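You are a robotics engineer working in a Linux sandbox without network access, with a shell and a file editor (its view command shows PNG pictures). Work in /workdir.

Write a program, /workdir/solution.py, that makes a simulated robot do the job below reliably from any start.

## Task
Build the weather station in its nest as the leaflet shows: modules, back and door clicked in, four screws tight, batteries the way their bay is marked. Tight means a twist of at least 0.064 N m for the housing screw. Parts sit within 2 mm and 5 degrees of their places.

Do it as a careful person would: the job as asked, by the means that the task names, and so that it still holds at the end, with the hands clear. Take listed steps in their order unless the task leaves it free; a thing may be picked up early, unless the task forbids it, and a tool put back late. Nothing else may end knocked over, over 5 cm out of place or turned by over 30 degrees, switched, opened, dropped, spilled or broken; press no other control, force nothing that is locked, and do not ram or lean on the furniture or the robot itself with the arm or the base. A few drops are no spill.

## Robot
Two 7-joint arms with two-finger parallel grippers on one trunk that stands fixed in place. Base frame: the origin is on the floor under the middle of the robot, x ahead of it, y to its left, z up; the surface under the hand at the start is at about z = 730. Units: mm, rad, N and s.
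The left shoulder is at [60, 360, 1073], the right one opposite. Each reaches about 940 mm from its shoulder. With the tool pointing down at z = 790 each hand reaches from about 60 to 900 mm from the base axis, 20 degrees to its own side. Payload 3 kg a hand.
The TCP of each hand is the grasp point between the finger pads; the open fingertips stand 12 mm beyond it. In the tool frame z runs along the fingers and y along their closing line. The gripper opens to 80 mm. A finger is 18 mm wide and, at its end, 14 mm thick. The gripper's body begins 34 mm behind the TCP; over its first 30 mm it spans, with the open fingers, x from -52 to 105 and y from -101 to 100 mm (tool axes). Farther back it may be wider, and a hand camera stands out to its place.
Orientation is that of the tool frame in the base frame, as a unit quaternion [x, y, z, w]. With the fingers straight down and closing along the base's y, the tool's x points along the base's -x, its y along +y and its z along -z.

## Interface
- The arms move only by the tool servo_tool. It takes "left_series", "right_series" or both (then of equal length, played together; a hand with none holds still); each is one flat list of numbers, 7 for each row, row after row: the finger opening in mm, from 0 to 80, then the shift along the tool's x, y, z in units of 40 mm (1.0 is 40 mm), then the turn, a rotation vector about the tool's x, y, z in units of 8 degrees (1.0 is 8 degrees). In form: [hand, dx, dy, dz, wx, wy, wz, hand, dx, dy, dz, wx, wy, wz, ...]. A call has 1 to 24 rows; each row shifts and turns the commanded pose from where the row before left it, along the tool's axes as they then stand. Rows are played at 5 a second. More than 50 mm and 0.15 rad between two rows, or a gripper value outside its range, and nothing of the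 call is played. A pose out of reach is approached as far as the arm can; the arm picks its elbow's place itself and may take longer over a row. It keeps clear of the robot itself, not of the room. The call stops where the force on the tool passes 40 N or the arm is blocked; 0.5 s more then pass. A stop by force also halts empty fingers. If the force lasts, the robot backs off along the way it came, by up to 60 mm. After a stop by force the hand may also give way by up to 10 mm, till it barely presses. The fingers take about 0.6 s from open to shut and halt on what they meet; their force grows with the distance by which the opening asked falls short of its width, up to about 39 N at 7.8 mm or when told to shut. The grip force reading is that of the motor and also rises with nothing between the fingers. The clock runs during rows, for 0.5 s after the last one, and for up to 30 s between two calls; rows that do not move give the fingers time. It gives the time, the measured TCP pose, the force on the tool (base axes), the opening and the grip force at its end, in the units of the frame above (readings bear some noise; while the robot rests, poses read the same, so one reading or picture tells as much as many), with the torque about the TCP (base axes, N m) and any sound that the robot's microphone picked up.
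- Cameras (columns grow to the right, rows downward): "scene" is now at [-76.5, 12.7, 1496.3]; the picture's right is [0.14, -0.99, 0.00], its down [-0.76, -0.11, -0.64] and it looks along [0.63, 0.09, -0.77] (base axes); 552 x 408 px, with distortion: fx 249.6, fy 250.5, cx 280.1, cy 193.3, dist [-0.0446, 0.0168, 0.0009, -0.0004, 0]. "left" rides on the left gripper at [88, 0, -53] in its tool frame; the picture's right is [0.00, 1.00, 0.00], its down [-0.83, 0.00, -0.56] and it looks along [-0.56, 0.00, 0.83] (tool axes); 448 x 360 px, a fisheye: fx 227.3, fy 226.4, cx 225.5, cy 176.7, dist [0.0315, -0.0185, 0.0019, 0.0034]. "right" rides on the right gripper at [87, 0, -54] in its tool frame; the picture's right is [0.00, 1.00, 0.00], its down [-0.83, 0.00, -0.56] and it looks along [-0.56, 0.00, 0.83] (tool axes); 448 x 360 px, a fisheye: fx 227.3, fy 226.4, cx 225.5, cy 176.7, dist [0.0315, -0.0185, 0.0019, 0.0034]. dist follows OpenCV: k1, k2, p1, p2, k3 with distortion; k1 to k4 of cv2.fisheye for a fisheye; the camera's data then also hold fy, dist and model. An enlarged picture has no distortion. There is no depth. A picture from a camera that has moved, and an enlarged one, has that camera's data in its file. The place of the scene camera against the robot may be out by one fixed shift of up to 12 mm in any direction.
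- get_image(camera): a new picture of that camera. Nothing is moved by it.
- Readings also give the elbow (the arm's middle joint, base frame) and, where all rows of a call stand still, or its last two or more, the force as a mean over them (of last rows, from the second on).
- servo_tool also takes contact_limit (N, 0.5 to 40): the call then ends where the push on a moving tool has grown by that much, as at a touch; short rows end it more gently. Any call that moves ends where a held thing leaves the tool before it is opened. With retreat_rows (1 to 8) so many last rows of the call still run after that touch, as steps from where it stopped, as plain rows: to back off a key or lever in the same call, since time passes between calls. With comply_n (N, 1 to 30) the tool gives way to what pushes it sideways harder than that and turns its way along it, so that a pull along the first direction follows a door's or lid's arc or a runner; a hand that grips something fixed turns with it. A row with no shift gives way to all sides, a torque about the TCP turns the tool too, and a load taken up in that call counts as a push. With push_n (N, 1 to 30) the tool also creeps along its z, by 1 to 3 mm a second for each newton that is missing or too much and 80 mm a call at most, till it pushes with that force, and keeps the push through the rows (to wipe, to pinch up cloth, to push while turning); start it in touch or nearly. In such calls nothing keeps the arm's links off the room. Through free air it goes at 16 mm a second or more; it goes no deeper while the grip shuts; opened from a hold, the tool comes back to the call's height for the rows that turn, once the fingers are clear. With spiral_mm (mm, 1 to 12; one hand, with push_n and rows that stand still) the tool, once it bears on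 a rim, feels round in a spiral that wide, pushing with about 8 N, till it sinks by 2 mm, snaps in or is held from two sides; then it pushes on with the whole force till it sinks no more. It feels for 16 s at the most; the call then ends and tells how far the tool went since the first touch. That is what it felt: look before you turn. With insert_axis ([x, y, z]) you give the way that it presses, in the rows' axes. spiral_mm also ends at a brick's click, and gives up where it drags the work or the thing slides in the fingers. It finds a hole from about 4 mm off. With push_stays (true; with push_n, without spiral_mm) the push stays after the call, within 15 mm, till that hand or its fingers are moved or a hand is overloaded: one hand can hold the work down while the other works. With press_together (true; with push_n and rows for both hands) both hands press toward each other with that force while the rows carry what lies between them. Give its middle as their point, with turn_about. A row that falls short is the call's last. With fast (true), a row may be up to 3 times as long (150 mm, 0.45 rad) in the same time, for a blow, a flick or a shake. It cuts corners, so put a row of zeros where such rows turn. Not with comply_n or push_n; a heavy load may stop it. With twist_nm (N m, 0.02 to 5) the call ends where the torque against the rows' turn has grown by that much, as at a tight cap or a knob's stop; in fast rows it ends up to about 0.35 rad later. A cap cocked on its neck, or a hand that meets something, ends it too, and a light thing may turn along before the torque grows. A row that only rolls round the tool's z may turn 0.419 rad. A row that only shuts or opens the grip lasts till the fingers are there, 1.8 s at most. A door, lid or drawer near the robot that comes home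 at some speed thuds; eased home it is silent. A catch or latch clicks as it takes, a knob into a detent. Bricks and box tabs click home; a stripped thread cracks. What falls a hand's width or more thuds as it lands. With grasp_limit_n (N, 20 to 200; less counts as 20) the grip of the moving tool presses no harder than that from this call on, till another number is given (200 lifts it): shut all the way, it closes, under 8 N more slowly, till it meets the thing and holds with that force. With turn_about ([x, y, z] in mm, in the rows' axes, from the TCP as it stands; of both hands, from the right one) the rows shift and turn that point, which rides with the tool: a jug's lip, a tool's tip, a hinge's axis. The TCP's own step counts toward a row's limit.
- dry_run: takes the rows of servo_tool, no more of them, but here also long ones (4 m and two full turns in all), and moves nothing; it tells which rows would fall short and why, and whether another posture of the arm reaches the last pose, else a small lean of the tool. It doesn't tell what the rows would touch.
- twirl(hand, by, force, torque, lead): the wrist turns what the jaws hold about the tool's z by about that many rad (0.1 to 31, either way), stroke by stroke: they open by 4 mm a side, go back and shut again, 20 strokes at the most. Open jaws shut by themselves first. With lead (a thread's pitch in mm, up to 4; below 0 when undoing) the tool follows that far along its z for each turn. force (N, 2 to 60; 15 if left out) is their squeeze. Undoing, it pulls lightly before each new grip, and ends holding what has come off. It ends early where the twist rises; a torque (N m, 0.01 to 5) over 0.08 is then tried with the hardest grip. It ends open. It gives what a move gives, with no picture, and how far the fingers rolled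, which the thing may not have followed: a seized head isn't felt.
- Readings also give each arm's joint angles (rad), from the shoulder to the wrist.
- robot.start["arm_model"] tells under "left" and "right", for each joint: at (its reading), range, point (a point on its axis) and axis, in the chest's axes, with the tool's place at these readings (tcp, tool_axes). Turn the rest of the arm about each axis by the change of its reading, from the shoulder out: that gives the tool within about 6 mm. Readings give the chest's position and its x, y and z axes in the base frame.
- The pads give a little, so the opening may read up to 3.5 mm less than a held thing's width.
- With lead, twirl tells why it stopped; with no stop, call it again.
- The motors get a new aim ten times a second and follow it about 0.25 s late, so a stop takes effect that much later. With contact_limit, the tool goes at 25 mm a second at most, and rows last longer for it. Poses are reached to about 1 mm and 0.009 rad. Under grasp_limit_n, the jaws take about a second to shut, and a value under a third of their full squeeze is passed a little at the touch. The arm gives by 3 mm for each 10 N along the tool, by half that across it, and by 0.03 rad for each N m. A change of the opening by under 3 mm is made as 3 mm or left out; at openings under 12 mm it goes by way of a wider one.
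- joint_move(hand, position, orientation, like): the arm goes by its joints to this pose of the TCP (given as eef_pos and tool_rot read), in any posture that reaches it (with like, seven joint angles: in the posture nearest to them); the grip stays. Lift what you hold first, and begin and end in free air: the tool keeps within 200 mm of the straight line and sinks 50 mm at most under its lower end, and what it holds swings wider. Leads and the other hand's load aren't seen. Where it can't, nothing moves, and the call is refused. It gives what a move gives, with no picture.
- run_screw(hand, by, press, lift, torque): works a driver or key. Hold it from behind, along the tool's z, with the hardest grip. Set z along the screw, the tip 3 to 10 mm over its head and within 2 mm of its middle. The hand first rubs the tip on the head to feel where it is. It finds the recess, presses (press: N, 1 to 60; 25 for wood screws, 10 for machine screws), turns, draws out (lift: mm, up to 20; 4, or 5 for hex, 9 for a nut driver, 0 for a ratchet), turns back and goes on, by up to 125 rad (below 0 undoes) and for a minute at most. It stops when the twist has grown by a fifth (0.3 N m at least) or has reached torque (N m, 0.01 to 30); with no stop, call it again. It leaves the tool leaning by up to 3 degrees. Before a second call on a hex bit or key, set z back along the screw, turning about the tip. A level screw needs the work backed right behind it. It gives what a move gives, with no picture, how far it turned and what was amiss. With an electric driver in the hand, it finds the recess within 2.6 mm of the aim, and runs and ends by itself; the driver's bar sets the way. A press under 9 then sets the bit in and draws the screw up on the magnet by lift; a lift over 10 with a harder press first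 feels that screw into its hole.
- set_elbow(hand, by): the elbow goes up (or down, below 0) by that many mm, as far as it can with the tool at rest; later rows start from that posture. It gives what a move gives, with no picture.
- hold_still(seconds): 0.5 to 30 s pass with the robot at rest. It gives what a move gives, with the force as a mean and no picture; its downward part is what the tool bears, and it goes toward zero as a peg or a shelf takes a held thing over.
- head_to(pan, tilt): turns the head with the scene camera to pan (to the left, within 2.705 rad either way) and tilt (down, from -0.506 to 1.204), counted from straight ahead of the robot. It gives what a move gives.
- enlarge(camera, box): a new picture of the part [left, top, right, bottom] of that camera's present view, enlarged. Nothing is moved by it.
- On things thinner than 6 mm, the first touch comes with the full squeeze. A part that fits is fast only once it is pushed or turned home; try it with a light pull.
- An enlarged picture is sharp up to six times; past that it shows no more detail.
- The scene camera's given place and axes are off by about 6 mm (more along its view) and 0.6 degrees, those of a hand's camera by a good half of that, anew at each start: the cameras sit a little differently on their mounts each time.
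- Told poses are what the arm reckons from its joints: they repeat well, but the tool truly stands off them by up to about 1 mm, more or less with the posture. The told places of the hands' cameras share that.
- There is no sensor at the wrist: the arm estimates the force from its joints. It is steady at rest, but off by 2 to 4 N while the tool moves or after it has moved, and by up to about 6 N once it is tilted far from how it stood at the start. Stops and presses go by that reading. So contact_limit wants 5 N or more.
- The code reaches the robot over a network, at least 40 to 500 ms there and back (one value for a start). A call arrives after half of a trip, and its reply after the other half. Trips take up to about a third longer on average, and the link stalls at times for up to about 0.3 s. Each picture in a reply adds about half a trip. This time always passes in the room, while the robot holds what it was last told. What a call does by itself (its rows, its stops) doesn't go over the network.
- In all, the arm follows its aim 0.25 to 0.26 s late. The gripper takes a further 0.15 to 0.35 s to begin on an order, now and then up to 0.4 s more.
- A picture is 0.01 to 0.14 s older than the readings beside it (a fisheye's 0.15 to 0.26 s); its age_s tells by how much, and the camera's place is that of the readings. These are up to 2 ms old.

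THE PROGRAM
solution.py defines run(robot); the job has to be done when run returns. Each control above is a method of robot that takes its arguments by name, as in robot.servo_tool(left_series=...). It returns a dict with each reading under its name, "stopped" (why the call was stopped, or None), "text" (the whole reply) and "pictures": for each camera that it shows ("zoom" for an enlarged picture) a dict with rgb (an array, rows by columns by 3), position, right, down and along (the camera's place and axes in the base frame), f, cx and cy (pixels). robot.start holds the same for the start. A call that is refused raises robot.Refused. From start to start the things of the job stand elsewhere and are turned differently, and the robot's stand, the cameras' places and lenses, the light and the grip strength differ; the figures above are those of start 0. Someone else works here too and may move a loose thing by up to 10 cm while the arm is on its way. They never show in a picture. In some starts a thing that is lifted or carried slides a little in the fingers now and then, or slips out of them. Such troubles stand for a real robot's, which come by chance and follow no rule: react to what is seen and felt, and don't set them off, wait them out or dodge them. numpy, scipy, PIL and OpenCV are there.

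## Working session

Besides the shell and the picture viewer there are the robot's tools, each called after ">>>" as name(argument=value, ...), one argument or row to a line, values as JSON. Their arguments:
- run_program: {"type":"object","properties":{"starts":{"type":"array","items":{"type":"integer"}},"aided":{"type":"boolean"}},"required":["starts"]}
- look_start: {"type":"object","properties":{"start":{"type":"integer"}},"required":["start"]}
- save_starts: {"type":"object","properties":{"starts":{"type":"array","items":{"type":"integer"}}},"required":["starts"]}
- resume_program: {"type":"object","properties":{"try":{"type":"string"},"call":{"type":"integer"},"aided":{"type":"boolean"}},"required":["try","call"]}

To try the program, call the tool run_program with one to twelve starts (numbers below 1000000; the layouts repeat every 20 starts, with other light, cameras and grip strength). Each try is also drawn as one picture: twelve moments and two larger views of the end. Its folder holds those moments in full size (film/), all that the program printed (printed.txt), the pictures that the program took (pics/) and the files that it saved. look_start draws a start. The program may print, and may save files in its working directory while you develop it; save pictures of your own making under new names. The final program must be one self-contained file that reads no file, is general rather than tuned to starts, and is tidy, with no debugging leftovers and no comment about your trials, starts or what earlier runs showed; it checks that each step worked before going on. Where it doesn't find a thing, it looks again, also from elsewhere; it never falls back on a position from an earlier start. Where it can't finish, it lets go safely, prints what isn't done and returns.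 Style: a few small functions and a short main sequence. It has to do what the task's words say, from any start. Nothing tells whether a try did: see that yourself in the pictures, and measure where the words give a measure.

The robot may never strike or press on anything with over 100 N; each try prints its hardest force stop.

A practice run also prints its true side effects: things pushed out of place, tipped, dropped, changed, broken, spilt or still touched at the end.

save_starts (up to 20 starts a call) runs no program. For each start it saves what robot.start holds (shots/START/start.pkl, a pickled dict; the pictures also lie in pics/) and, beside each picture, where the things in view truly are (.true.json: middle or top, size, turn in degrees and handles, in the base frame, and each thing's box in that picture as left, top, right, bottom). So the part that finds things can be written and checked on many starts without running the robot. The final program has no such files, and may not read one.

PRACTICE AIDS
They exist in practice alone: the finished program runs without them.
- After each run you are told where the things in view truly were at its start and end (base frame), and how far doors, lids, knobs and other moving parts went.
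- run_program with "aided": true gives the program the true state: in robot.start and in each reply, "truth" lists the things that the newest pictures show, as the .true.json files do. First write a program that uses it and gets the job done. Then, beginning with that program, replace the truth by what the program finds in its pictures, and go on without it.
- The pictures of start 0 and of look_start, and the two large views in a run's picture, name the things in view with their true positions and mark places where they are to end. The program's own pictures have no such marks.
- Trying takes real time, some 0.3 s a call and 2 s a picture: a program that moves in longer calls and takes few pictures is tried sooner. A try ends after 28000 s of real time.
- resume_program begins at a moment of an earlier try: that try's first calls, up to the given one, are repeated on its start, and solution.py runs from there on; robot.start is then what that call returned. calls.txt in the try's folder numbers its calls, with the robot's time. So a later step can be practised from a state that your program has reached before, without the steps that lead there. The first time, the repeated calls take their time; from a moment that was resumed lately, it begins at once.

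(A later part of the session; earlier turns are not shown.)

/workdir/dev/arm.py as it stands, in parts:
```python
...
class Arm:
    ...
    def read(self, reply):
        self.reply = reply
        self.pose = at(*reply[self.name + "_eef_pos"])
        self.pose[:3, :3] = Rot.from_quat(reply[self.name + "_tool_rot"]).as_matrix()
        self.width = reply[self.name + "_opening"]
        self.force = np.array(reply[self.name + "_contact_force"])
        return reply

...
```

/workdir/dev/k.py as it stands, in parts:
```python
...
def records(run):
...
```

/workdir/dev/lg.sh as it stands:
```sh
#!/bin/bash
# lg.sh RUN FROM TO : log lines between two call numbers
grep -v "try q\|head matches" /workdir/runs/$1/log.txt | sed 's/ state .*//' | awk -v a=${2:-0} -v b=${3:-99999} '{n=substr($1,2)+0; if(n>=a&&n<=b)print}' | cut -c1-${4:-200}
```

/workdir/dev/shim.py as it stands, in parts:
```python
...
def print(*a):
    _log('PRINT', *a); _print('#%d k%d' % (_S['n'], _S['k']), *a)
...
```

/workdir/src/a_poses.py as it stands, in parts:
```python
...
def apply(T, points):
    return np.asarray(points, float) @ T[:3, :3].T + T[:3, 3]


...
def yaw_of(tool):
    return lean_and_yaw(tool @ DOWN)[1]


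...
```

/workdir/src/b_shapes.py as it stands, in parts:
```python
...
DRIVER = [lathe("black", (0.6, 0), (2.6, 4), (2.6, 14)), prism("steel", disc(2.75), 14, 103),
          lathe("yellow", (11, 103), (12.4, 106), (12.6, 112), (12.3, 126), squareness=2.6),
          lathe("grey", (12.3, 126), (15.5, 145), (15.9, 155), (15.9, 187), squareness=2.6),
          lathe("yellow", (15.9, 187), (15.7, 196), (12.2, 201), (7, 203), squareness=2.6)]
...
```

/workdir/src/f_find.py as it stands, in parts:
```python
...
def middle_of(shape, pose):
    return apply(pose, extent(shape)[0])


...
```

View /workdir/runs/060_start411/film.png

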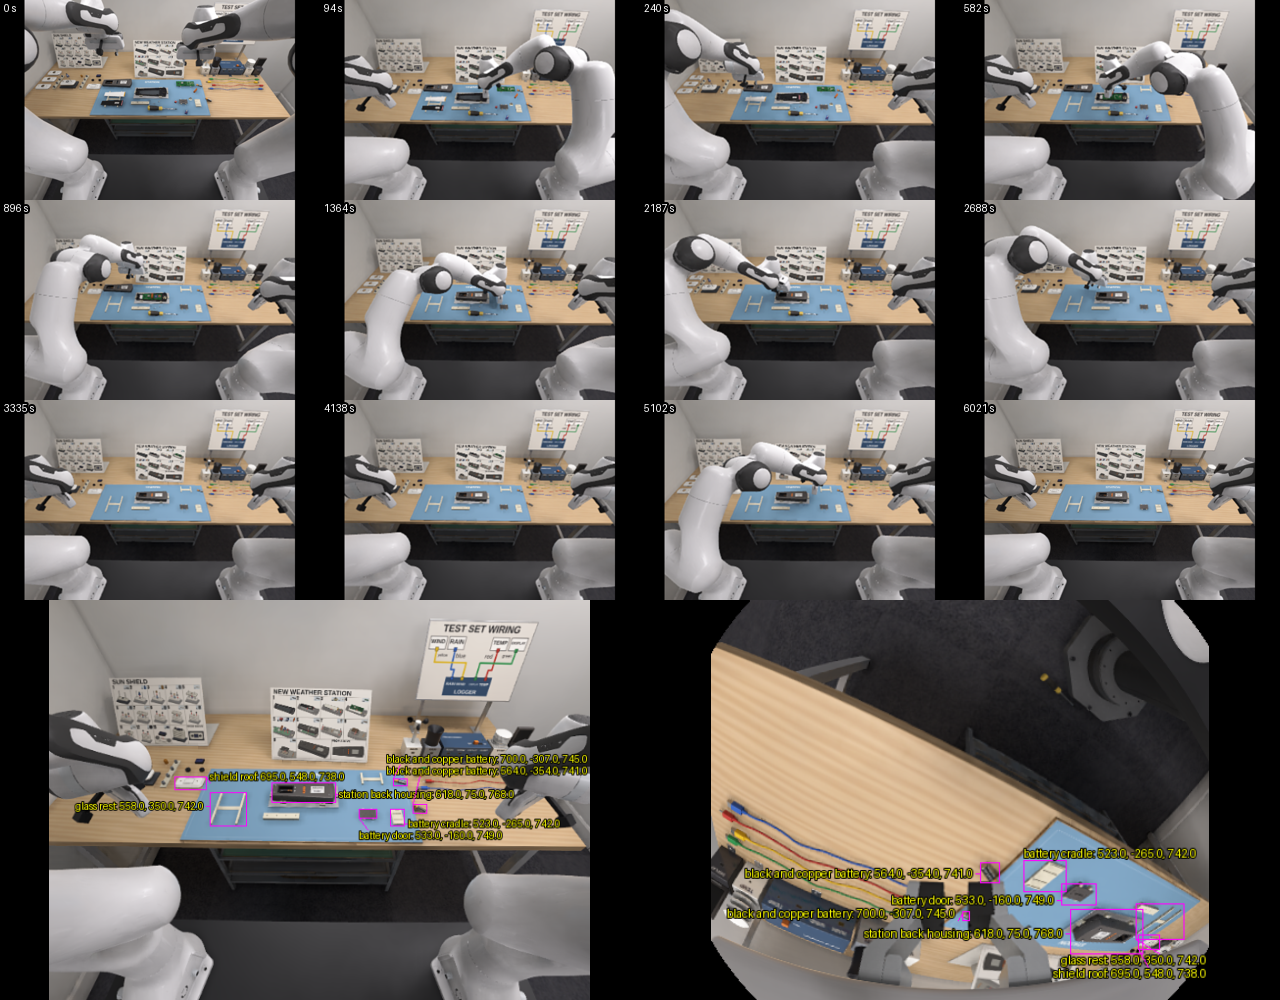

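```bash
cd /workdir && cat > dev/z5.py <<'E'
exec(open('/workdir/dev/k.py').read())
for run,a,b in (('060_start411',1756,1776),('060_start413',1615,1623)):
    for r in records(run):
        if a<=r['n']<=b:
            print(r['n'],r['who'],[(v['n'],v['tool'][:3,3].round(),round(yaw_of(v['tool']))) for v in r['views']])
            if r['who']=='matches': print([(round(s,2),middle_of(DRIVER,p).round(),apply(p,(0,0,0)).round()) for s,p in r['result']])
E
python3 dev/z5.py; cat dev/pic.py; python3 dev/pic.py 060_start413 1619 1621
```

```text
1758 matches [(1758, array([820., 150., 896.]), -85)]
[(np.float64(0.1), array([820., 127., 751.]), array([813.,  26., 745.])), (np.float64(0.09), array([882.,  28., 751.]), array([983.,  25., 745.])), (np.float64(0.09), array([848.,  84., 751.]), array([862., 184., 745.])), (np.float64(0.07), array([886., 136., 751.]), array([858., 234., 745.]))]
1766 identify [(1760, array([784.,  33., 825.]), -88), (1762, array([791.,  63., 805.]), -87), (1764, array([806., 161., 825.]), -87), (1766, array([793., 207., 806.]), -87)]
1774 identify [(1768, array([797.,  63., 825.]), -92), (1770, array([793.,  96., 805.]), -92), (1772, array([776.,  12., 824.]), -92), (1774, array([790.,  40., 805.]), -92)]
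1615 identify [(1609, array([508., 286., 825.]), -15), (1611, array([449., 276., 806.]), -15), (1613, array([641., 209., 825.]), -15), (1615, array([581., 200., 805.]), -15)]
1615 identify [(1609, array([508., 286., 825.]), -15), (1611, array([449., 276., 806.]), -15), (1613, array([641., 209., 825.]), -15), (1615, array([581., 200., 805.]), -15)]
1617 matches [(1617, array([678., 345., 895.]), -1)]
[(np.float64(0.09), array([800., 322., 751.]), array([699., 312., 745.])), (np.float64(0.08), array([800., 224., 751.]), array([884., 167., 745.])), (np.float64(0.07), array([720., 304., 751.]), array([640., 366., 745.])), (np.float64(0.05), array([594., 224., 793.]), array([635., 317., 787.]))]
import sys,glob,os,cv2,numpy as np
run=sys.argv[1]
calls=[int(l.split()[0]) for l in open(f'/workdir/runs/{run}/calls.txt') if 'enlarge' in l]
pics=sorted(glob.glob(f'/workdir/runs/{run}/pics/*_zoom.png'),key=lambda p:int(os.path.basename(p).split('_')[0]))
m=dict(zip(calls,pics)); ims=[]
for a in sys.argv[2:]:
    n=min(m,key=lambda c:abs(c-int(a))); print(n,m[n]); im=cv2.imread(m[n]); ims.append(cv2.resize(im,None,fx=560/im.shape[0],fy=560/im.shape[0],interpolation=cv2.INTER_CUBIC))
cv2.imwrite('/workdir/dev/m.png',np.hstack(ims))
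1619 /workdir/runs/060_start413/pics/1697_zoom.png
1621 /workdir/runs/060_start413/pics/1699_zoom.png
```

```bash
cd /workdir && dev/lg.sh 060_start414 1125 1520 200 | head -90
```

```text
#1129 1804s     joint_move right  [379.8, -520.3, 950.3] F [-1.2, -2.7, 1.2] T [0.32, -0.09, 0.13] 
#1132 1806s   fit check_load DRIVER q0.63 moved [-0.6  0.   0.1] [ 0.1  0.3 -0.1]
#1132 1806s     slip [-0.9  0.1  0.7] [ 0.1  0.3 -0.1] w 31.2 TRUE d=[-1.6  3.3  0.5] yaw-71.0 tilt87
#1136 1810s INJECTED DROP screwdriver [539.9, -69.6, 971.4]
#1136 1813s PRINT Trying again: the left hand was stopped: injected drop.
#1140 1823s   hand matches 0.16[475.  14.] 0.11[536. -33.] 0.08[579.  28.] 0.08[527.  -9.]
#1148 1837s   identify right DRIVER s0.16 q0.49 [547.  -68.2 788.6] lean[-71.3 -72.2] yaw-144.1 TRUE d=[2.2 3.7 0.3] yaw-48.0 tilt101
#1156 1851s   identify right DRIVER s0.11 q0.16 [438.1  21.4 774.2] lean[50.4 77. ] yaw56.2 
#1164 1864s   identify right DRIVER s0.08 q0.08 [634.  -42.5 698.5] lean[-50. -41.] yaw-145.9 
#1164 1864s   identify right DRIVER s0.08 q0.07 [626.6 -71.2 768.2] lean[-71.  -45.9] yaw-145.0 
#1177 1892s   hand matches 0.18[477.   3.] 0.16[406.  78.] 0.12[557.  17.] 0.10[458. 102.]
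#1185 1905s   identify left DRIVER s0.18 q0.35 [546.8 -68.2 789.1] lean[-71.  -72.2] yaw-124.6 TRUE d=[1.8 3.6 1.3] yaw-48.0 tilt101
#1193 1919s   identify left DRIVER s0.16 q0.11 [334.8 159.4 753.2] lean[66.9 57.3] yaw43.4 TRUE d=[-73.2  84.4 -11.4] yaw-48.0 tilt101
#1201 1933s   identify left DRIVER s0.12 q0.24 [566.5 -89.  786.9] lean[-91.9   0.2] yaw171.1 
#1203 1939s   hand matches 0.19[477.   3.] 0.14[406.  78.] 0.11[571.   7.] 0.11[552.  17.]
#1211 1952s   identify left DRIVER s0.19 q0.41 [546.9 -68.3 788.9] lean[-71.2 -72.1] yaw-125.4 TRUE d=[2.1 3.6 0.9] yaw-48.0 tilt101
#1219 1966s   identify left DRIVER s0.14 q0.11 [335.3 160.7 752.8] lean[67.  56.5] yaw44.8 TRUE d=[-73.3  85.1 -11.1] yaw-48.0 tilt101
#1227 1980s   identify left DRIVER s0.11 q0.14 [573.7 -90.1 769.8] lean[-85.8  -2. ] yaw178.8 
#1229 1987s   hand matches 0.19[477.   3.] 0.15[487.  -2.] 0.14[401.  74.] 0.10[543. -45.]
#1237 2001s   identify left DRIVER s0.19 q0.35 [546.8 -68.3 789. ] lean[-71.2 -72.1] yaw-140.2 TRUE d=[2.  3.7 1. ] yaw-48.0 tilt101
#1237 2001s   identify left DRIVER s0.15 q0.41 [546.8 -68.3 788.9] lean[-71.2 -72. ] yaw-124.6 TRUE d=[2.  3.7 1. ] yaw-48.0 tilt101
#1245 2018s   identify left DRIVER s0.19 q0.41 [546.8 -68.4 788.6] lean[-71.4 -72. ] yaw-140.5 TRUE d=[2.1 3.6 0.6] yaw-48.0 tilt101
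#1245 2018s   identify left DRIVER s0.15 q0.16 [561.4 -79.7 742.2] lean[-59.3 -61.9] yaw-131.2 TRUE d=[ 14.3  -7.7 -18.3] yaw-48.0 tilt101
#1253 2035s   identify left DRIVER s0.14 q0.15 [321.  146.8 753.2] lean[59.1 65.1] yaw42.6 TRUE d=[-77.9  80.7 -11. ] yaw-48.0 tilt101
#1255 2041s   hand matches 0.17[477.   3.] 0.16[406.  79.] 0.15[396.  68.] 0.12[538.  17.]
#1263 2054s   identify left DRIVER s0.17 q0.36 [546.6 -68.3 788.8] lean[-71. -72.] yaw-123.7 TRUE d=[1.7 3.6 1.2] yaw-48.0 tilt101
#1271 2068s   identify left DRIVER s0.16 q0.10 [333.9 160.2 755.1] lean[67.1 57.4] yaw45.6 TRUE d=[-74.1  85.1  -9.9] yaw-48.0 tilt101
#1279 2082s   identify left DRIVER s0.15 q0.10 [314.6 125.5 735.7] lean[47.8 68.2] yaw57.5 TRUE d=[-76.9  69.7 -20.4] yaw-48.0 tilt101
#1281 2089s   hand matches 0.12[800. -97.] 0.09[575.  11.] 0.09[795.  -3.] 0.08[593. -12.]
#1289 2104s   identify left DRIVER s0.12 q0.13 [ 766.4 -195.2  761.9] lean[-88.8  29.5] yaw159.3 
#1297 2118s   identify left DRIVER s0.09 q0.08 [606.7 -82.3 780.8] lean[-81.5 -29.6] yaw-160.1 
#1305 2131s   identify left DRIVER s0.09 q0.07 [744.5  94.5 751.1] lean[77.1 37. ] yaw20.5 
#1305 2131s   identify left DRIVER s0.07 q0.07 [762.   74.7 731.5] lean[75.6 36.9] yaw22.5 
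#1308 2147s   hand matches 0.08[ 489. -269.] 0.08[513. -72.] 0.08[500. -72.] 0.07[523. -72.]
#1316 2160s   identify right DRIVER s0.08 q0.05 [ 511.7 -361.7  747.9] lean[-91.9 -15.1] yaw-161.2 
#1318 2166s   hand matches 0.10[789. -78.] 0.06[ 592. -111.] 0.05[ 583. -125.] 0.04[ 578. -143.]
#1326 2180s   identify right DRIVER s0.10 q0.05 [ 768.4 -172.3  736.3] lean[-80.6  20.7] yaw169.1 
#1329 2192s   hand matches 0.08[521. 125.] 0.06[507. 134.] 0.05[501. 143.] 0.04[498. 134.]
#1337 2205s   identify left DRIVER s0.08 q0.05 [481.8 217.9 749.6] lean[74.3 27.1] yaw28.6 
#1339 2212s   hand matches 0.08[716. 231.] 0.07[801. 208.] 0.07[716. 202.] 0.07[792. 147.]
#1342 2220s   hand matches 0.12[ 474. -297.] 0.09[ 460. -381.] 0.07[ 494. -297.]
#1350 2233s   identify right DRIVER s0.12 q0.02 [ 489.5 -397.9  728.6] lean[-77.4  -8.2] yaw-175.4 
#1358 2246s   identify right DRIVER s0.09 q0.03 [ 557.8 -383.3  726.7] lean[ -3.  -78.9] yaw-89.9 
#1360 2254s   hand matches 0.07[ 712. -358.] 0.07[ 792. -463.]
#1363 2262s   hand matches 0.07[499. 438.] 0.06[470. 438.]
#1365 2267s   hand matches 0.07[676. 545.] 0.06[628. 545.]
#1378 2288s   hand matches 0.23[472.  -2.] 0.14[406.  78.] 0.10[501.  17.] 0.10[547.  50.]
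#1386 2301s   identify left DRIVER s0.23 q0.30 [539.6 -80.1 757.3] lean[-68.8 -60.6] yaw-129.9 TRUE d=[ -1.4  -2.  -13.7] yaw-48.0 tilt101
#1394 2315s   identify left DRIVER s0.14 q0.12 [335.8 160.  747.5] lean[66.4 55.6] yaw30.7 TRUE d=[-73.1  84.3 -14.4] yaw-48.0 tilt101
#1402 2329s   identify left DRIVER s0.10 q0.09 [584.2 -41.9 768.8] lean[-48.1 -72. ] yaw-122.7 TRUE d=[25.9 16.4  6.8] yaw-48.0 tilt101
#1410 2342s   identify left DRIVER s0.08 q0.08 [551.1 -42.5 745.7] lean[-89.9   0.4] yaw-176.5 
#1410 2342s   identify left DRIVER s0.10 q0.07 [538.5 -60.2 739. ] lean[-81.9   5.4] yaw180.0 
#1418 2359s   identify left DRIVER s0.09 q0.02 [379.8 184.9 744.6] lean[79.  35.2] yaw24.0 TRUE d=[-53.   94.4 -17.2] yaw-48.0 tilt101
#1420 2364s   hand matches 0.27[472.  -2.] 0.15[406.  78.] 0.09[580.  46.] 0.08[594. -11.]
#1428 2378s   identify left DRIVER s0.27 q0.31 [543.  -73.6 781. ] lean[-71.9 -68.5] yaw-129.9 TRUE d=[-0.1  0.9 -3.3] yaw-48.0 tilt101
#1436 2392s   identify left DRIVER s0.15 q0.12 [335.1 159.  743.8] lean[64.8 55.2] yaw31.5 TRUE d=[-73.4  84.  -15.6] yaw-48.0 tilt101
#1444 2405s   identify left DRIVER s0.08 q0.08 [612.6 -50.  767.2] lean[-81.3 -16.1] yaw-169.3 
#1444 2405s   identify left DRIVER s0.09 q0.14 [580.7 -56.  797.8] lean[-90.9  -0. ] yaw-179.2 
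#1452 2422s   identify left DRIVER s0.08 q0.06 [ 612.1 -107.6  771. ] lean[-83.  -11.6] yaw-170.0 
#1460 2435s   identify left DRIVER s0.08 q0.06 [486.3 187.6 747.6] lean[ 89.5 -13. ] yaw2.1 TRUE d=[ -2.3  89.2 -21.2] yaw-48.0 tilt101
#1462 2440s   hand matches 0.23[472.  -2.] 0.16[406.  78.] 0.14[487.   3.] 0.13[487.  12.]
#1470 2454s   identify left DRIVER s0.23 q0.60 [547.1 -68.  788.9] lean[-71.1 -72.6] yaw-122.5 TRUE d=[2.  3.5 0.5] yaw-48.0 tilt101
#1472 2462s  TAKE screwdriver pass right pitch 0 placer None twist 47 stretch 471 open 39
#1481 2476s   fit take DRIVER q0.44 moved [0.4 0.2 0.7] [ 3.1 -2.8  0.7] [547.3 -68.1 789.3] lean[-71.2 -72.3] yaw-127.0 TRUE d=[2.4 3.7 1.2] yaw-48.0 tilt101
#1502 2503s   lower right left -0.2 err [-0.4 -0.3 -0.2] [-0.  -0.  -0.2] [460.   15.  764.6] lean[0. 0.] yaw135 F [-2.9, -2.2, -0.3]
#1504 2506s PRINT Trying again: the screwdriver was not gripped.
#1508 2516s   hand matches 0.18[467.   6.] 0.16[476.   1.] 0.15[405.  77.] 0.11[565.  15.]
#1516 2530s   identify left DRIVER s0.00 q0.41 [545.7 -69.3 789.1] lean[-71.4 -72.3] yaw-125.9 TRUE d=[2.  3.6 0.7] yaw-48.0 tilt101
#1516 2530s   identify left DRIVER s0.18 q0.41 [545.8 -69.3 789.2] lean[-71.4 -72.3] yaw-127.5 TRUE d=[2.  3.5 0.7] yaw-48.0 tilt101
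#1516 2530s   identify left DRIVER s0.16 q0.42 [545.8 -69.3 789.3] lean[-71.5 -72.4] yaw-128.2 TRUE d=[2.1 3.5 0.7] yaw-48.0 tilt101
```

```bash
cd /workdir && python3 dev/ims.py 060_start414 1148 1481 1516; cat dev/ims.py
```

```text
f1148_identify_DRIVER.jpg
f1481_take_DRIVER.jpg
f1516_identify_DRIVER.jpg
import cv2,sys,glob,numpy as np
run=sys.argv[1]; I=[]
for p in sys.argv[2:]:
    if p.startswith('s='): sc=float(p[2:]); continue
    for f in sorted(glob.glob(f'/workdir/runs/{run}/'+(p if '.' in p else f'f{int(p):04d}_*.jpg'))): I.append(cv2.imread(f)); print(f.split('/')[-1])
W=1792; rows=[[]]
for i in I:
    if sum(j.shape[1] for j in rows[-1])+i.shape[1]>W and rows[-1]: rows.append([])
    rows[-1].append(i)
R=[]
for r in rows:
    h=max(i.shape[0] for i in r); R.append(np.hstack([np.pad(i,((0,h-i.shape[0]),(0,0),(0,0))) for i in r]))
w=max(i.shape[1] for i in R); im=np.vstack([np.pad(i,((0,0),(0,w-i.shape[1]),(0,0))) for i in R])
sc=globals().get('sc',.75); cv2.imwrite('/workdir/dev/m.png',cv2.resize(im,None,fx=sc,fy=sc,interpolation=cv2.INTER_AREA))
```

View /workdir/dev/m.png

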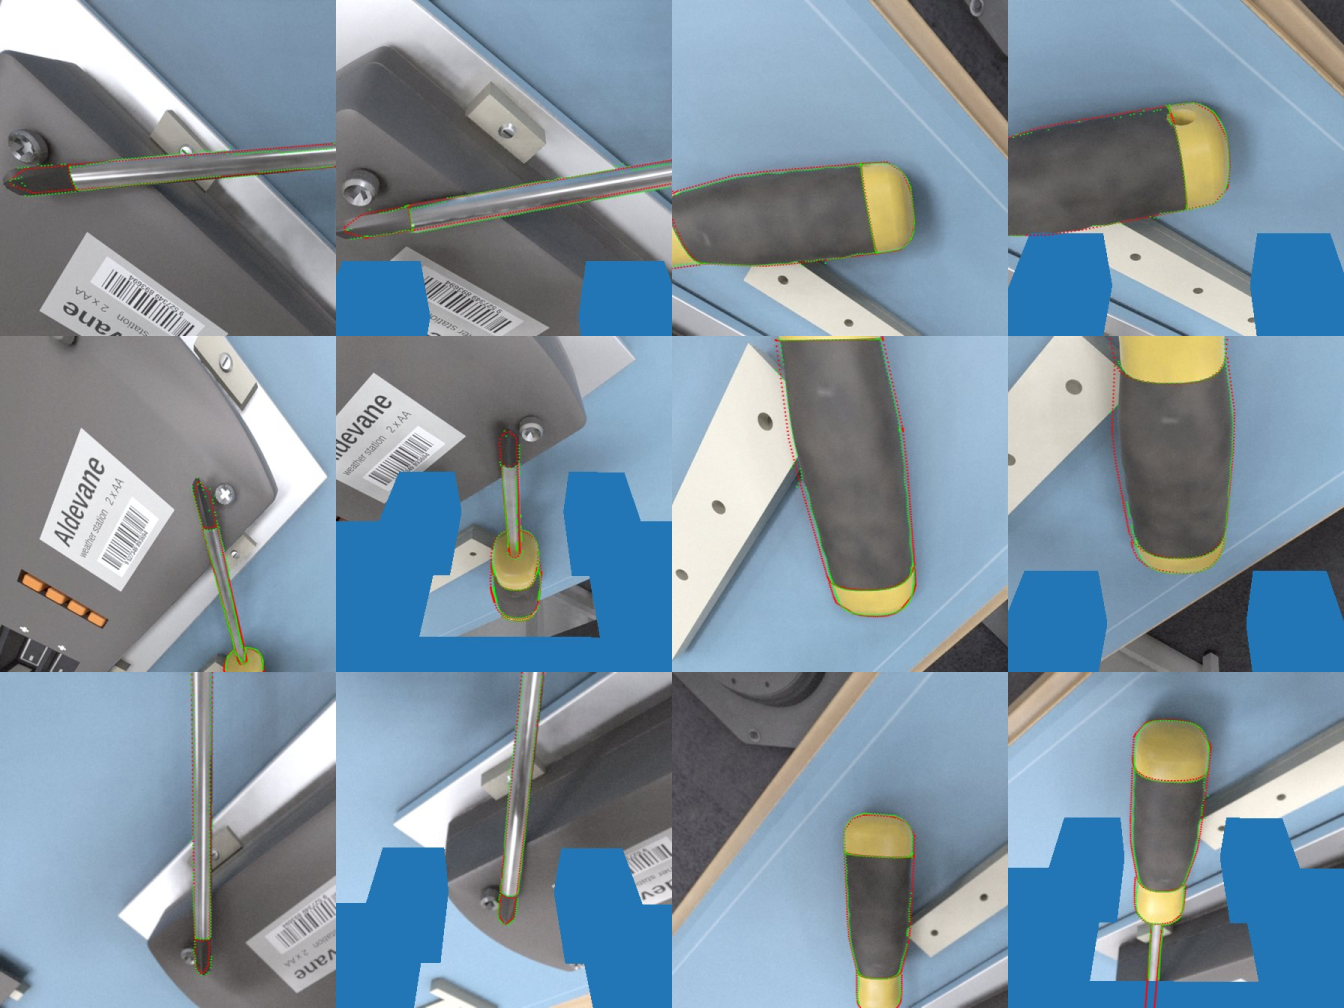

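```bash
cd /workdir && dev/lg.sh 060_start349 1625 2071 210 | grep -v "hand matches" | head -70;  python3 dev/ims.py 060_start349 $(ls runs/060_start349/f1[6-9]*take_DOOR.jpg | sed 's/.*\/f0*\([0-9]*\)_.*/\1/')
```

```text
#1633 2791s   lower right left 0.5 err [0.4 0.  0.5] [ 0.4  0.1 -0.2] [ 484.  -308.9  761.5] lean[0.4 0.1] yaw90 F [-1.0, -0.2, 0.5]
#1634 2792s   gripped right battery door fit w 1.8 slip [-0.   0.   0.6] [0.  2.2 0. ]
#1636 2794s   fit check_load DOOR q0.85 moved [-0.3  0.3  0.8] [-0.1 -0.6  0.2]
#1636 2794s     slip [-0.3  0.3  1.4] [-0.1  1.7  0.2] w 1.8 TRUE d=[ 1.   0.6 -0. ] yaw-89.0 tilt0
#1637 2797s     servo_tool right  [567.3, -6.9, 809.1] F [-0.8, -1.2, 1.1] T [0.16, -0.22, 0.01] stopped in row 10 (right hand): the held thing left the tool; the commanded pose is now the measured one
#1637 2797s PRINT Trying again: the right hand was stopped: stopped in row 10 (right hand): the held thing left the tool; the commanded pose is now the measured one.
#1639 2803s MOUNT 14 battery door
#1645 2814s   identify right DOOR s0.25 q0.43 [ 613.1 -111.8  727.8] lean[ 2.8 24.6] yaw6.3 TRUE d=[ 48.3 -95.9 -52.4] yaw-104.0 tilt0
#1645 2814s   identify right DOOR s0.25 q0.44 [ 613.  -111.8  727.9] lean[ 3.2 24.7] yaw6.9 TRUE d=[ 48.3 -96.  -52.3] yaw-104.0 tilt0
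#1645 2814s   identify right DOOR s0.25 q0.41 [ 588.3 -109.   778.8] lean[-1.9  6.2] yaw3.4 TRUE d=[ 22.6 -92.9  -1.2] yaw-104.0 tilt0
#1645 2814s   identify right DOOR s0.21 q0.41 [595.3 -98.3 743.4] lean[-5.9 -3.7] yaw88.5 TRUE d=[ 29.2 -82.  -36.6] yaw-104.0 tilt0
#1649 2824s   identify right DOOR s0.25 q0.47 [ 613.2 -121.7  728. ] lean[0.5 4. ] yaw0.9 TRUE d=[  47.4 -105.7  -52. ] yaw-104.0 tilt0
#1649 2824s   identify right DOOR s0.25 q0.44 [ 597.2 -112.2  765.4] lean[-6.6 -8.8] yaw-1.3 TRUE d=[ 30.8 -95.8 -14.7] yaw-104.0 tilt0
#1653 2832s   identify right DOOR s0.25 q0.33 [ 601.3 -114.9  753.4] lean[-3.1  2.8] yaw2.5 TRUE d=[ 35.5 -98.7 -26.6] yaw-104.0 tilt0
#1653 2832s   identify right DOOR s0.25 q0.42 [ 588.3 -109.   778.4] lean[-1.3  4.8] yaw3.5 TRUE d=[ 22.5 -92.9  -1.6] yaw-104.0 tilt0
#1653 2832s   identify right DOOR s0.24 q0.42 [ 588.3 -109.   778.4] lean[-1.3  4.8] yaw3.5 TRUE d=[ 22.5 -92.9  -1.6] yaw-104.0 tilt0
#1653 2832s   identify right DOOR s0.21 q0.34 [597.6 -98.4 740.9] lean[1.1 7.8] yaw95.0 TRUE d=[ 32.  -82.4 -39.1] yaw-104.0 tilt0
#1670 2858s   identify right DOOR s0.29 q0.36 [ 592.  -158.3  778.4] lean[6.3 7.3] yaw9.8 TRUE d=[  26.4 -142.7   -1.6] yaw-104.0 tilt0
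#1674 2864s   identify right DOOR s0.29 q0.24 [ 599.5 -159.3  764.8] lean[0.9 9.5] yaw5.2 TRUE d=[  34.  -143.3  -15.2] yaw-104.0 tilt0
#1678 2872s   identify right DOOR s0.27 q0.40 [570.2  30.7 772.7] lean[-7.9 -1.8] yaw89.1 TRUE d=[ 4.1 47.1 -7.4] yaw-104.0 tilt0
#1684 2883s   identify right DOOR s0.29 q0.42 [ 591.1 -158.3  782.3] lean[ 8.9 13.7] yaw11.5 TRUE d=[  25.8 -142.8    2.2] yaw-104.0 tilt0
#1684 2883s   identify right DOOR s0.25 q0.33 [ 596.6 -158.3  774.2] lean[ 2.6 18.2] yaw7.8 TRUE d=[  31.5 -142.4   -6. ] yaw-104.0 tilt0
#1688 2890s   identify right DOOR s0.25 q0.42 [ 588.2 -109.1  778.7] lean[-1.8  5.3] yaw3.3 TRUE d=[ 22.4 -93.   -1.3] yaw-104.0 tilt0
#1688 2890s   identify right DOOR s0.24 q0.52 [ 615.1 -106.9  733.6] lean[ 5.4 23.5] yaw11.1 TRUE d=[ 50.3 -91.2 -46.6] yaw-104.0 tilt0
#1688 2890s   identify right DOOR s0.24 q0.43 [ 588.1 -109.1  778.6] lean[-1.8  5.2] yaw3.3 TRUE d=[ 22.4 -93.   -1.4] yaw-104.0 tilt0
#1690 2900s  TAKE battery door fit right pitch 0 placer None twist 32 stretch 536 open 13
#1695 2908s   fit take DOOR q0.32 moved [-8.7 -5.7 15.9] [-5.8 -5.2 -9.1] [ 606.7 -112.8  749.4] lean[ 3.1 17.6] yaw1.2 TRUE d=[ 41.6 -96.9 -30.7] yaw-104.0 tilt0
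#1700 2916s   lower right left 28.4 err [ 0.5 -0.  28.6] [ 0.2  0.  -0.3] [ 608.  -112.9  792.5] lean[0.2 0. ] yaw91 F [-1.7, 1.7, 0.0]
#1700 2916s PRINT Trying again: the fingers have no room at the battery door.
#1701 2917s MOUNT 14 battery door
#1707 2927s   identify right DOOR s0.31 q0.36 [ 583.8 -169.8  779.7] lean[5.2 9.5] yaw98.0 TRUE d=[  18.3 -154.1   -0.4] yaw-104.0 tilt0
#1711 2932s   identify right DOOR s0.26 q0.30 [ 609.2 -165.1  749.1] lean[ 4.5 20.2] yaw9.1 TRUE d=[  44.3 -149.3  -31.1] yaw-104.0 tilt0
#1715 2938s   identify right DOOR s0.26 q0.45 [ 589.  -108.2  777.9] lean[-1.2  4.4] yaw3.5 TRUE d=[ 23.2 -92.2  -2.1] yaw-104.0 tilt0
#1732 2960s   identify left DOOR s0.24 q0.36 [583.3 -37.8 782. ] lean[-1.1 14.8] yaw4.0 TRUE d=[ 18.1 -21.7   1.9] yaw-104.0 tilt0
#1736 2967s   identify left DOOR s0.23 q0.39 [583.6 -42.4 776.7] lean[-0.1 -1.9] yaw3.9 TRUE d=[ 17.5 -26.4  -3.3] yaw-104.0 tilt0
#1740 2973s   identify left DOOR s0.22 q0.34 [569.   44.8 779.4] lean[-10.8  11.6] yaw85.9 TRUE d=[ 3.6 61.3 -0.8] yaw-104.0 tilt0
#1747 2990s   identify right DOOR s0.30 q0.34 [ 592.2 -158.1  779.2] lean[7.7 8.1] yaw9.3 TRUE d=[  26.6 -142.5   -0.9] yaw-104.0 tilt0
#1751 2996s   identify right DOOR s0.30 q0.41 [ 591.5 -158.   780.5] lean[ 7.6 10.7] yaw10.9 TRUE d=[  26.1 -142.4    0.5] yaw-104.0 tilt0
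#1755 3003s   identify right DOOR s0.26 q0.38 [ 588.7 -107.   775.4] lean[ 6.7 -2. ] yaw7.7 TRUE d=[ 22.6 -91.3  -4.6] yaw-104.0 tilt0
#1755 3003s   identify right DOOR s0.26 q0.43 [ 588.5 -108.4  778.3] lean[-1.5  4.7] yaw3.3 TRUE d=[ 22.7 -92.3  -1.7] yaw-104.0 tilt0
#1761 3014s   identify right DOOR s0.30 q0.44 [ 592.2 -157.1  780.9] lean[ 5.3 13.5] yaw9.8 TRUE d=[  26.9 -141.4    0.8] yaw-104.0 tilt0
#1765 3021s   identify right DOOR s0.26 q0.41 [572.7  30.3 770.7] lean[ 0.2 -2.6] yaw88.3 TRUE d=[ 6.5 46.3 -9.3] yaw-104.0 tilt0
#1769 3027s   identify right DOOR s0.26 q0.43 [ 588.5 -108.5  778.5] lean[-1.7  4.7] yaw3.3 TRUE d=[ 22.8 -92.4  -1.5] yaw-104.0 tilt0
#1769 3027s   identify right DOOR s0.25 q0.44 [ 588.6 -108.5  778.4] lean[-1.6  4.8] yaw3.4 TRUE d=[ 22.8 -92.4  -1.6] yaw-104.0 tilt0
#1769 3027s   identify right DOOR s0.24 q0.51 [ 617.2 -105.   730.4] lean[ 5.3 23. ] yaw10.9 TRUE d=[ 52.4 -89.3 -49.8] yaw-104.0 tilt0
#1771 3036s  TAKE battery door fit right pitch 0 placer None twist 31 stretch 539 open 13
#1776 3044s   fit take DOOR q0.31 moved [  1.1   7.1 -15.6] [ 0.8 19.1 -2.5] [617.5 -97.8 715.3] lean[ 7.9 41.8] yaw7.5 TRUE d=[ 53.5 -82.1 -65.5] yaw-104.0 tilt0
#1779 3049s     servo_tool right  [622.0, -98.2, 792.0] F [-3.9, -0.4, 7.0] T [-0.04, -0.4, 0.16] stops so far: 1, the hardest at 48 N | stopped in row 2 (right hand): the force on the tool passed its limit at 
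#1779 3049s PRINT Trying again: the right hand was stopped: stopped in row 2 (right hand): the force on the tool passed its limit at 48 N (the readings are from after the stop); the commanded pose is now the me
#1780 3050s MOUNT 14 battery door
#1786 3068s   identify right DOOR s0.29 q0.37 [ 582.8 -169.9  780.3] lean[5.  8.8] yaw98.0 TRUE d=[  16.2 -154.2    0.3] yaw-105.0 tilt0
#1790 3080s   identify right DOOR s0.27 q0.28 [ 609.4 -165.4  749.2] lean[ 5.2 19.1] yaw9.0 TRUE d=[  43.4 -149.7  -31. ] yaw-105.0 tilt0
#1794 3093s   identify right DOOR s0.24 q0.47 [ 612.7 -106.4  727.3] lean[ 3.6 12.5] yaw6.3 TRUE d=[ 46.4 -90.6 -52.8] yaw-105.0 tilt0
#1794 3093s   identify right DOOR s0.23 q0.44 [ 588.9 -108.7  778.7] lean[-1.6  5. ] yaw3.3 TRUE d=[ 22.1 -92.6  -1.3] yaw-105.0 tilt0
#1811 3164s   identify right DOOR s0.29 q0.42 [ 592.  -158.   779.4] lean[7.1 8.6] yaw10.0 TRUE d=[  25.5 -142.4   -0.7] yaw-105.0 tilt0
#1815 3175s   identify right DOOR s0.28 q0.34 [ 591.9 -158.4  779.6] lean[8.5 7.7] yaw9.7 TRUE d=[  25.3 -142.8   -0.5] yaw-105.0 tilt0
#1819 3188s   identify right DOOR s0.25 q0.37 [ 589.  -107.4  775.8] lean[ 6.1 -1.9] yaw7.1 TRUE d=[ 21.9 -91.7  -4.2] yaw-105.0 tilt0
#1819 3188s   identify right DOOR s0.26 q0.43 [ 588.7 -108.5  778.5] lean[-2.2  4.9] yaw2.6 TRUE d=[ 22.  -92.4  -1.5] yaw-105.0 tilt0
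#1825 3212s   identify right DOOR s0.30 q0.41 [ 592.  -157.9  780.2] lean[ 7.7 10.5] yaw10.6 TRUE d=[  25.6 -142.3    0.1] yaw-105.0 tilt0
#1829 3223s   identify right DOOR s0.25 q0.42 [ 591.7 -157.7  782.2] lean[ 8.3 13.8] yaw10.6 TRUE d=[  25.4 -142.1    2.1] yaw-105.0 tilt0
#1833 3236s   identify right DOOR s0.25 q0.43 [ 588.6 -108.4  778.6] lean[-1.8  5.2] yaw3.2 TRUE d=[ 21.9 -92.3  -1.4] yaw-105.0 tilt0
#1833 3236s   identify right DOOR s0.25 q0.42 [ 588.6 -108.4  778.6] lean[-1.7  5.2] yaw3.2 TRUE d=[ 21.9 -92.3  -1.4] yaw-105.0 tilt0
#1833 3236s   identify right DOOR s0.23 q0.52 [ 615.3 -106.1  732.7] lean[ 5.5 23.8] yaw10.9 TRUE d=[ 49.5 -90.4 -47.6] yaw-105.0 tilt0
#1835 3267s  TAKE battery door fit right pitch 0 placer None twist 31 stretch 537 open 13
#1840 3295s   fit take DOOR q0.19 moved [-6.6 -6.2 10.7] [-1.3 -0.5 -6.9] [ 608.8 -112.2  743.3] lean[ 7.1 22.6] yaw3.8 TRUE d=[ 43.  -96.6 -36.9] yaw-105.0 tilt0
#1840 3295s PRINT Trying again: the battery door is no longer where it was.
#1840 3295s MOUNT 14 battery door
#1846 3314s   identify right DOOR s0.29 q0.42 [ 584.1 -169.6  779.8] lean[4.1 9.4] yaw97.5 TRUE d=[  17.6 -153.8   -0.2] yaw-105.0 tilt0
#1850 3325s   identify right DOOR s0.26 q0.29 [ 609.2 -165.4  749.3] lean[ 4.9 18.9] yaw8.9 TRUE d=[  43.2 -149.6  -30.9] yaw-105.0 tilt0
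#1854 3338s   identify right DOOR s0.25 q0.44 [ 588.8 -108.5  778.6] lean[-1.8  4.9] yaw3.0 TRUE d=[ 22.  -92.4  -1.4] yaw-105.0 tilt0
f1621_take_DOOR.jpg
f1695_take_DOOR.jpg
f1776_take_DOOR.jpg
f1840_take_DOOR.jpg
f1882_take_DOOR.jpg
f1929_take_DOOR.jpg
f1978_take_DOOR.jpg
```

View /workdir/dev/m.png

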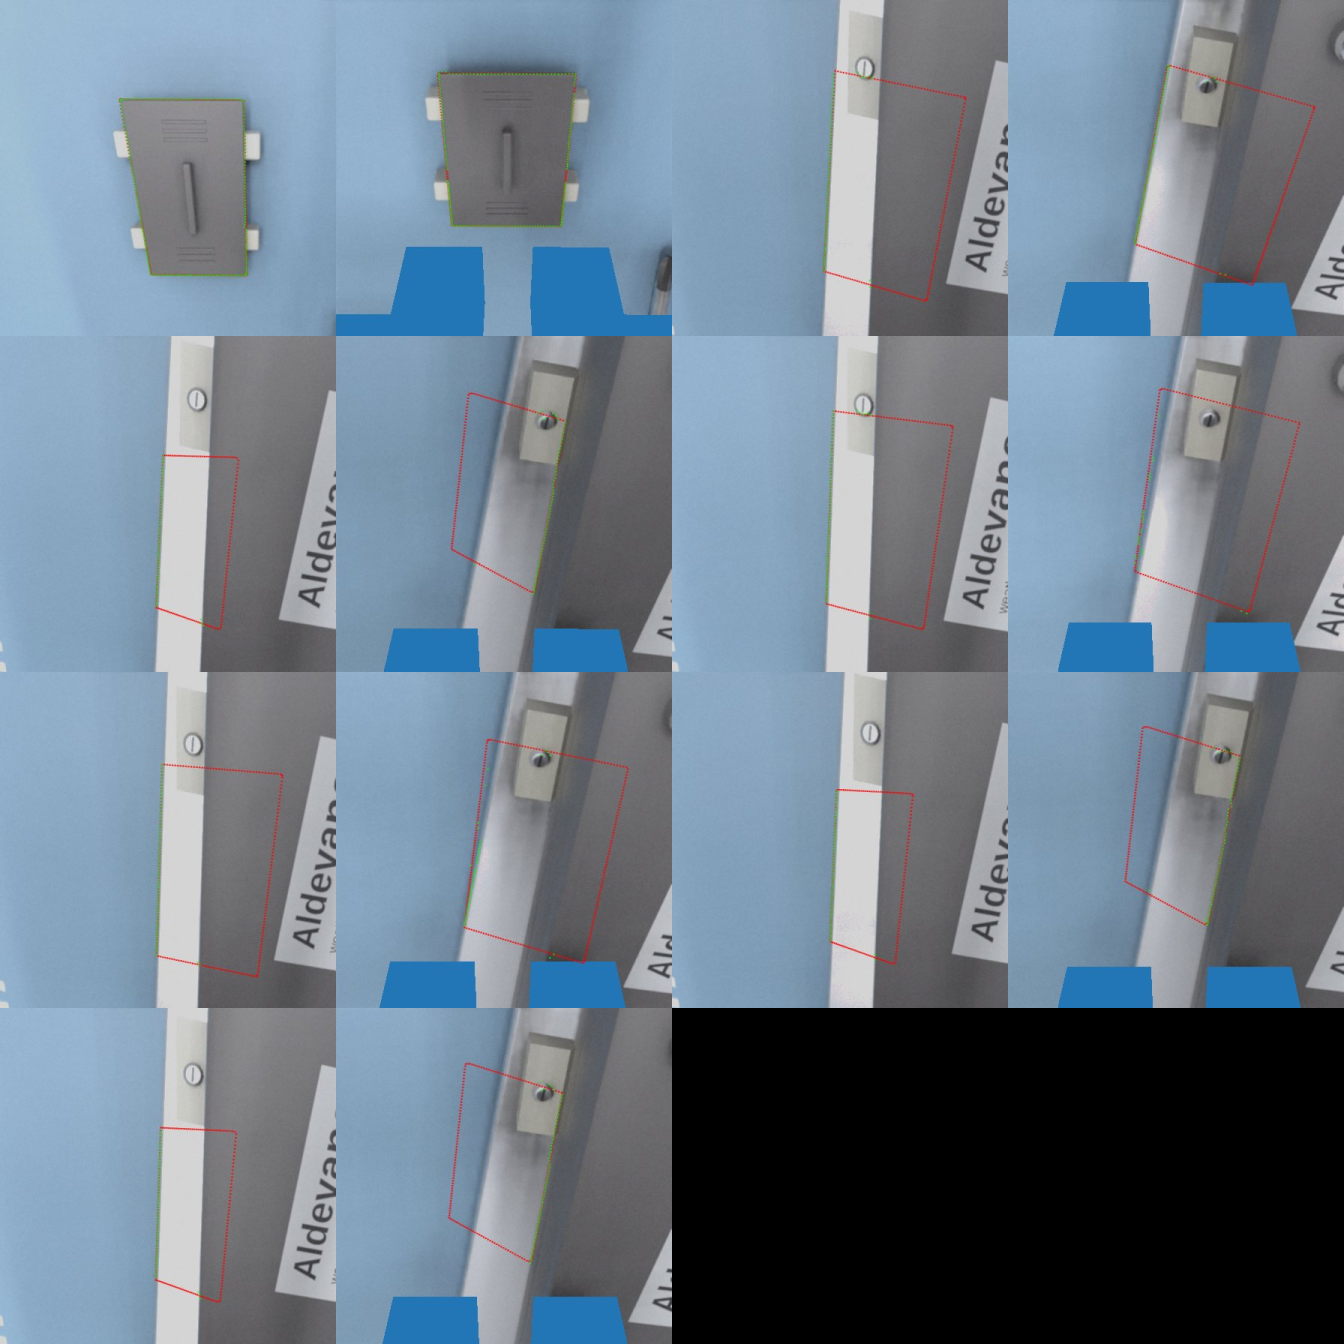

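```bash
cd /workdir && python3 dev/pic.py 060_start349 1641 1676 1678 && grep "hand matches" runs/060_start349/log.txt | tail -22 | head -5
```

```text
1641 /workdir/runs/060_start349/pics/1717_zoom.png
1676 /workdir/runs/060_start349/pics/1752_zoom.png
1678 /workdir/runs/060_start349/pics/1754_zoom.png
#1641 2807s   hand matches 0.25[ 605. -112.] 0.25[ 613. -113.] 0.25[ 595. -110.] 0.24[ 587. -109.]
#1666 2852s   hand matches 0.29[ 587. -158.] 0.29[ 600. -162.] 0.27[567.  20.] 0.26[ 595. -108.]
#1680 2876s   hand matches 0.29[ 596. -164.] 0.25[ 595. -108.] 0.25[ 614. -107.] 0.25[ 604. -164.]
#1703 2920s   hand matches 0.31[ 581. -170.] 0.26[ 602. -166.] 0.26[ 589. -110.] 0.24[549. -99.]
#1728 2954s   hand matches 0.24[581. -37.] 0.23[589. -49.] 0.22[570.  42.] 0.21[599. -61.]
```

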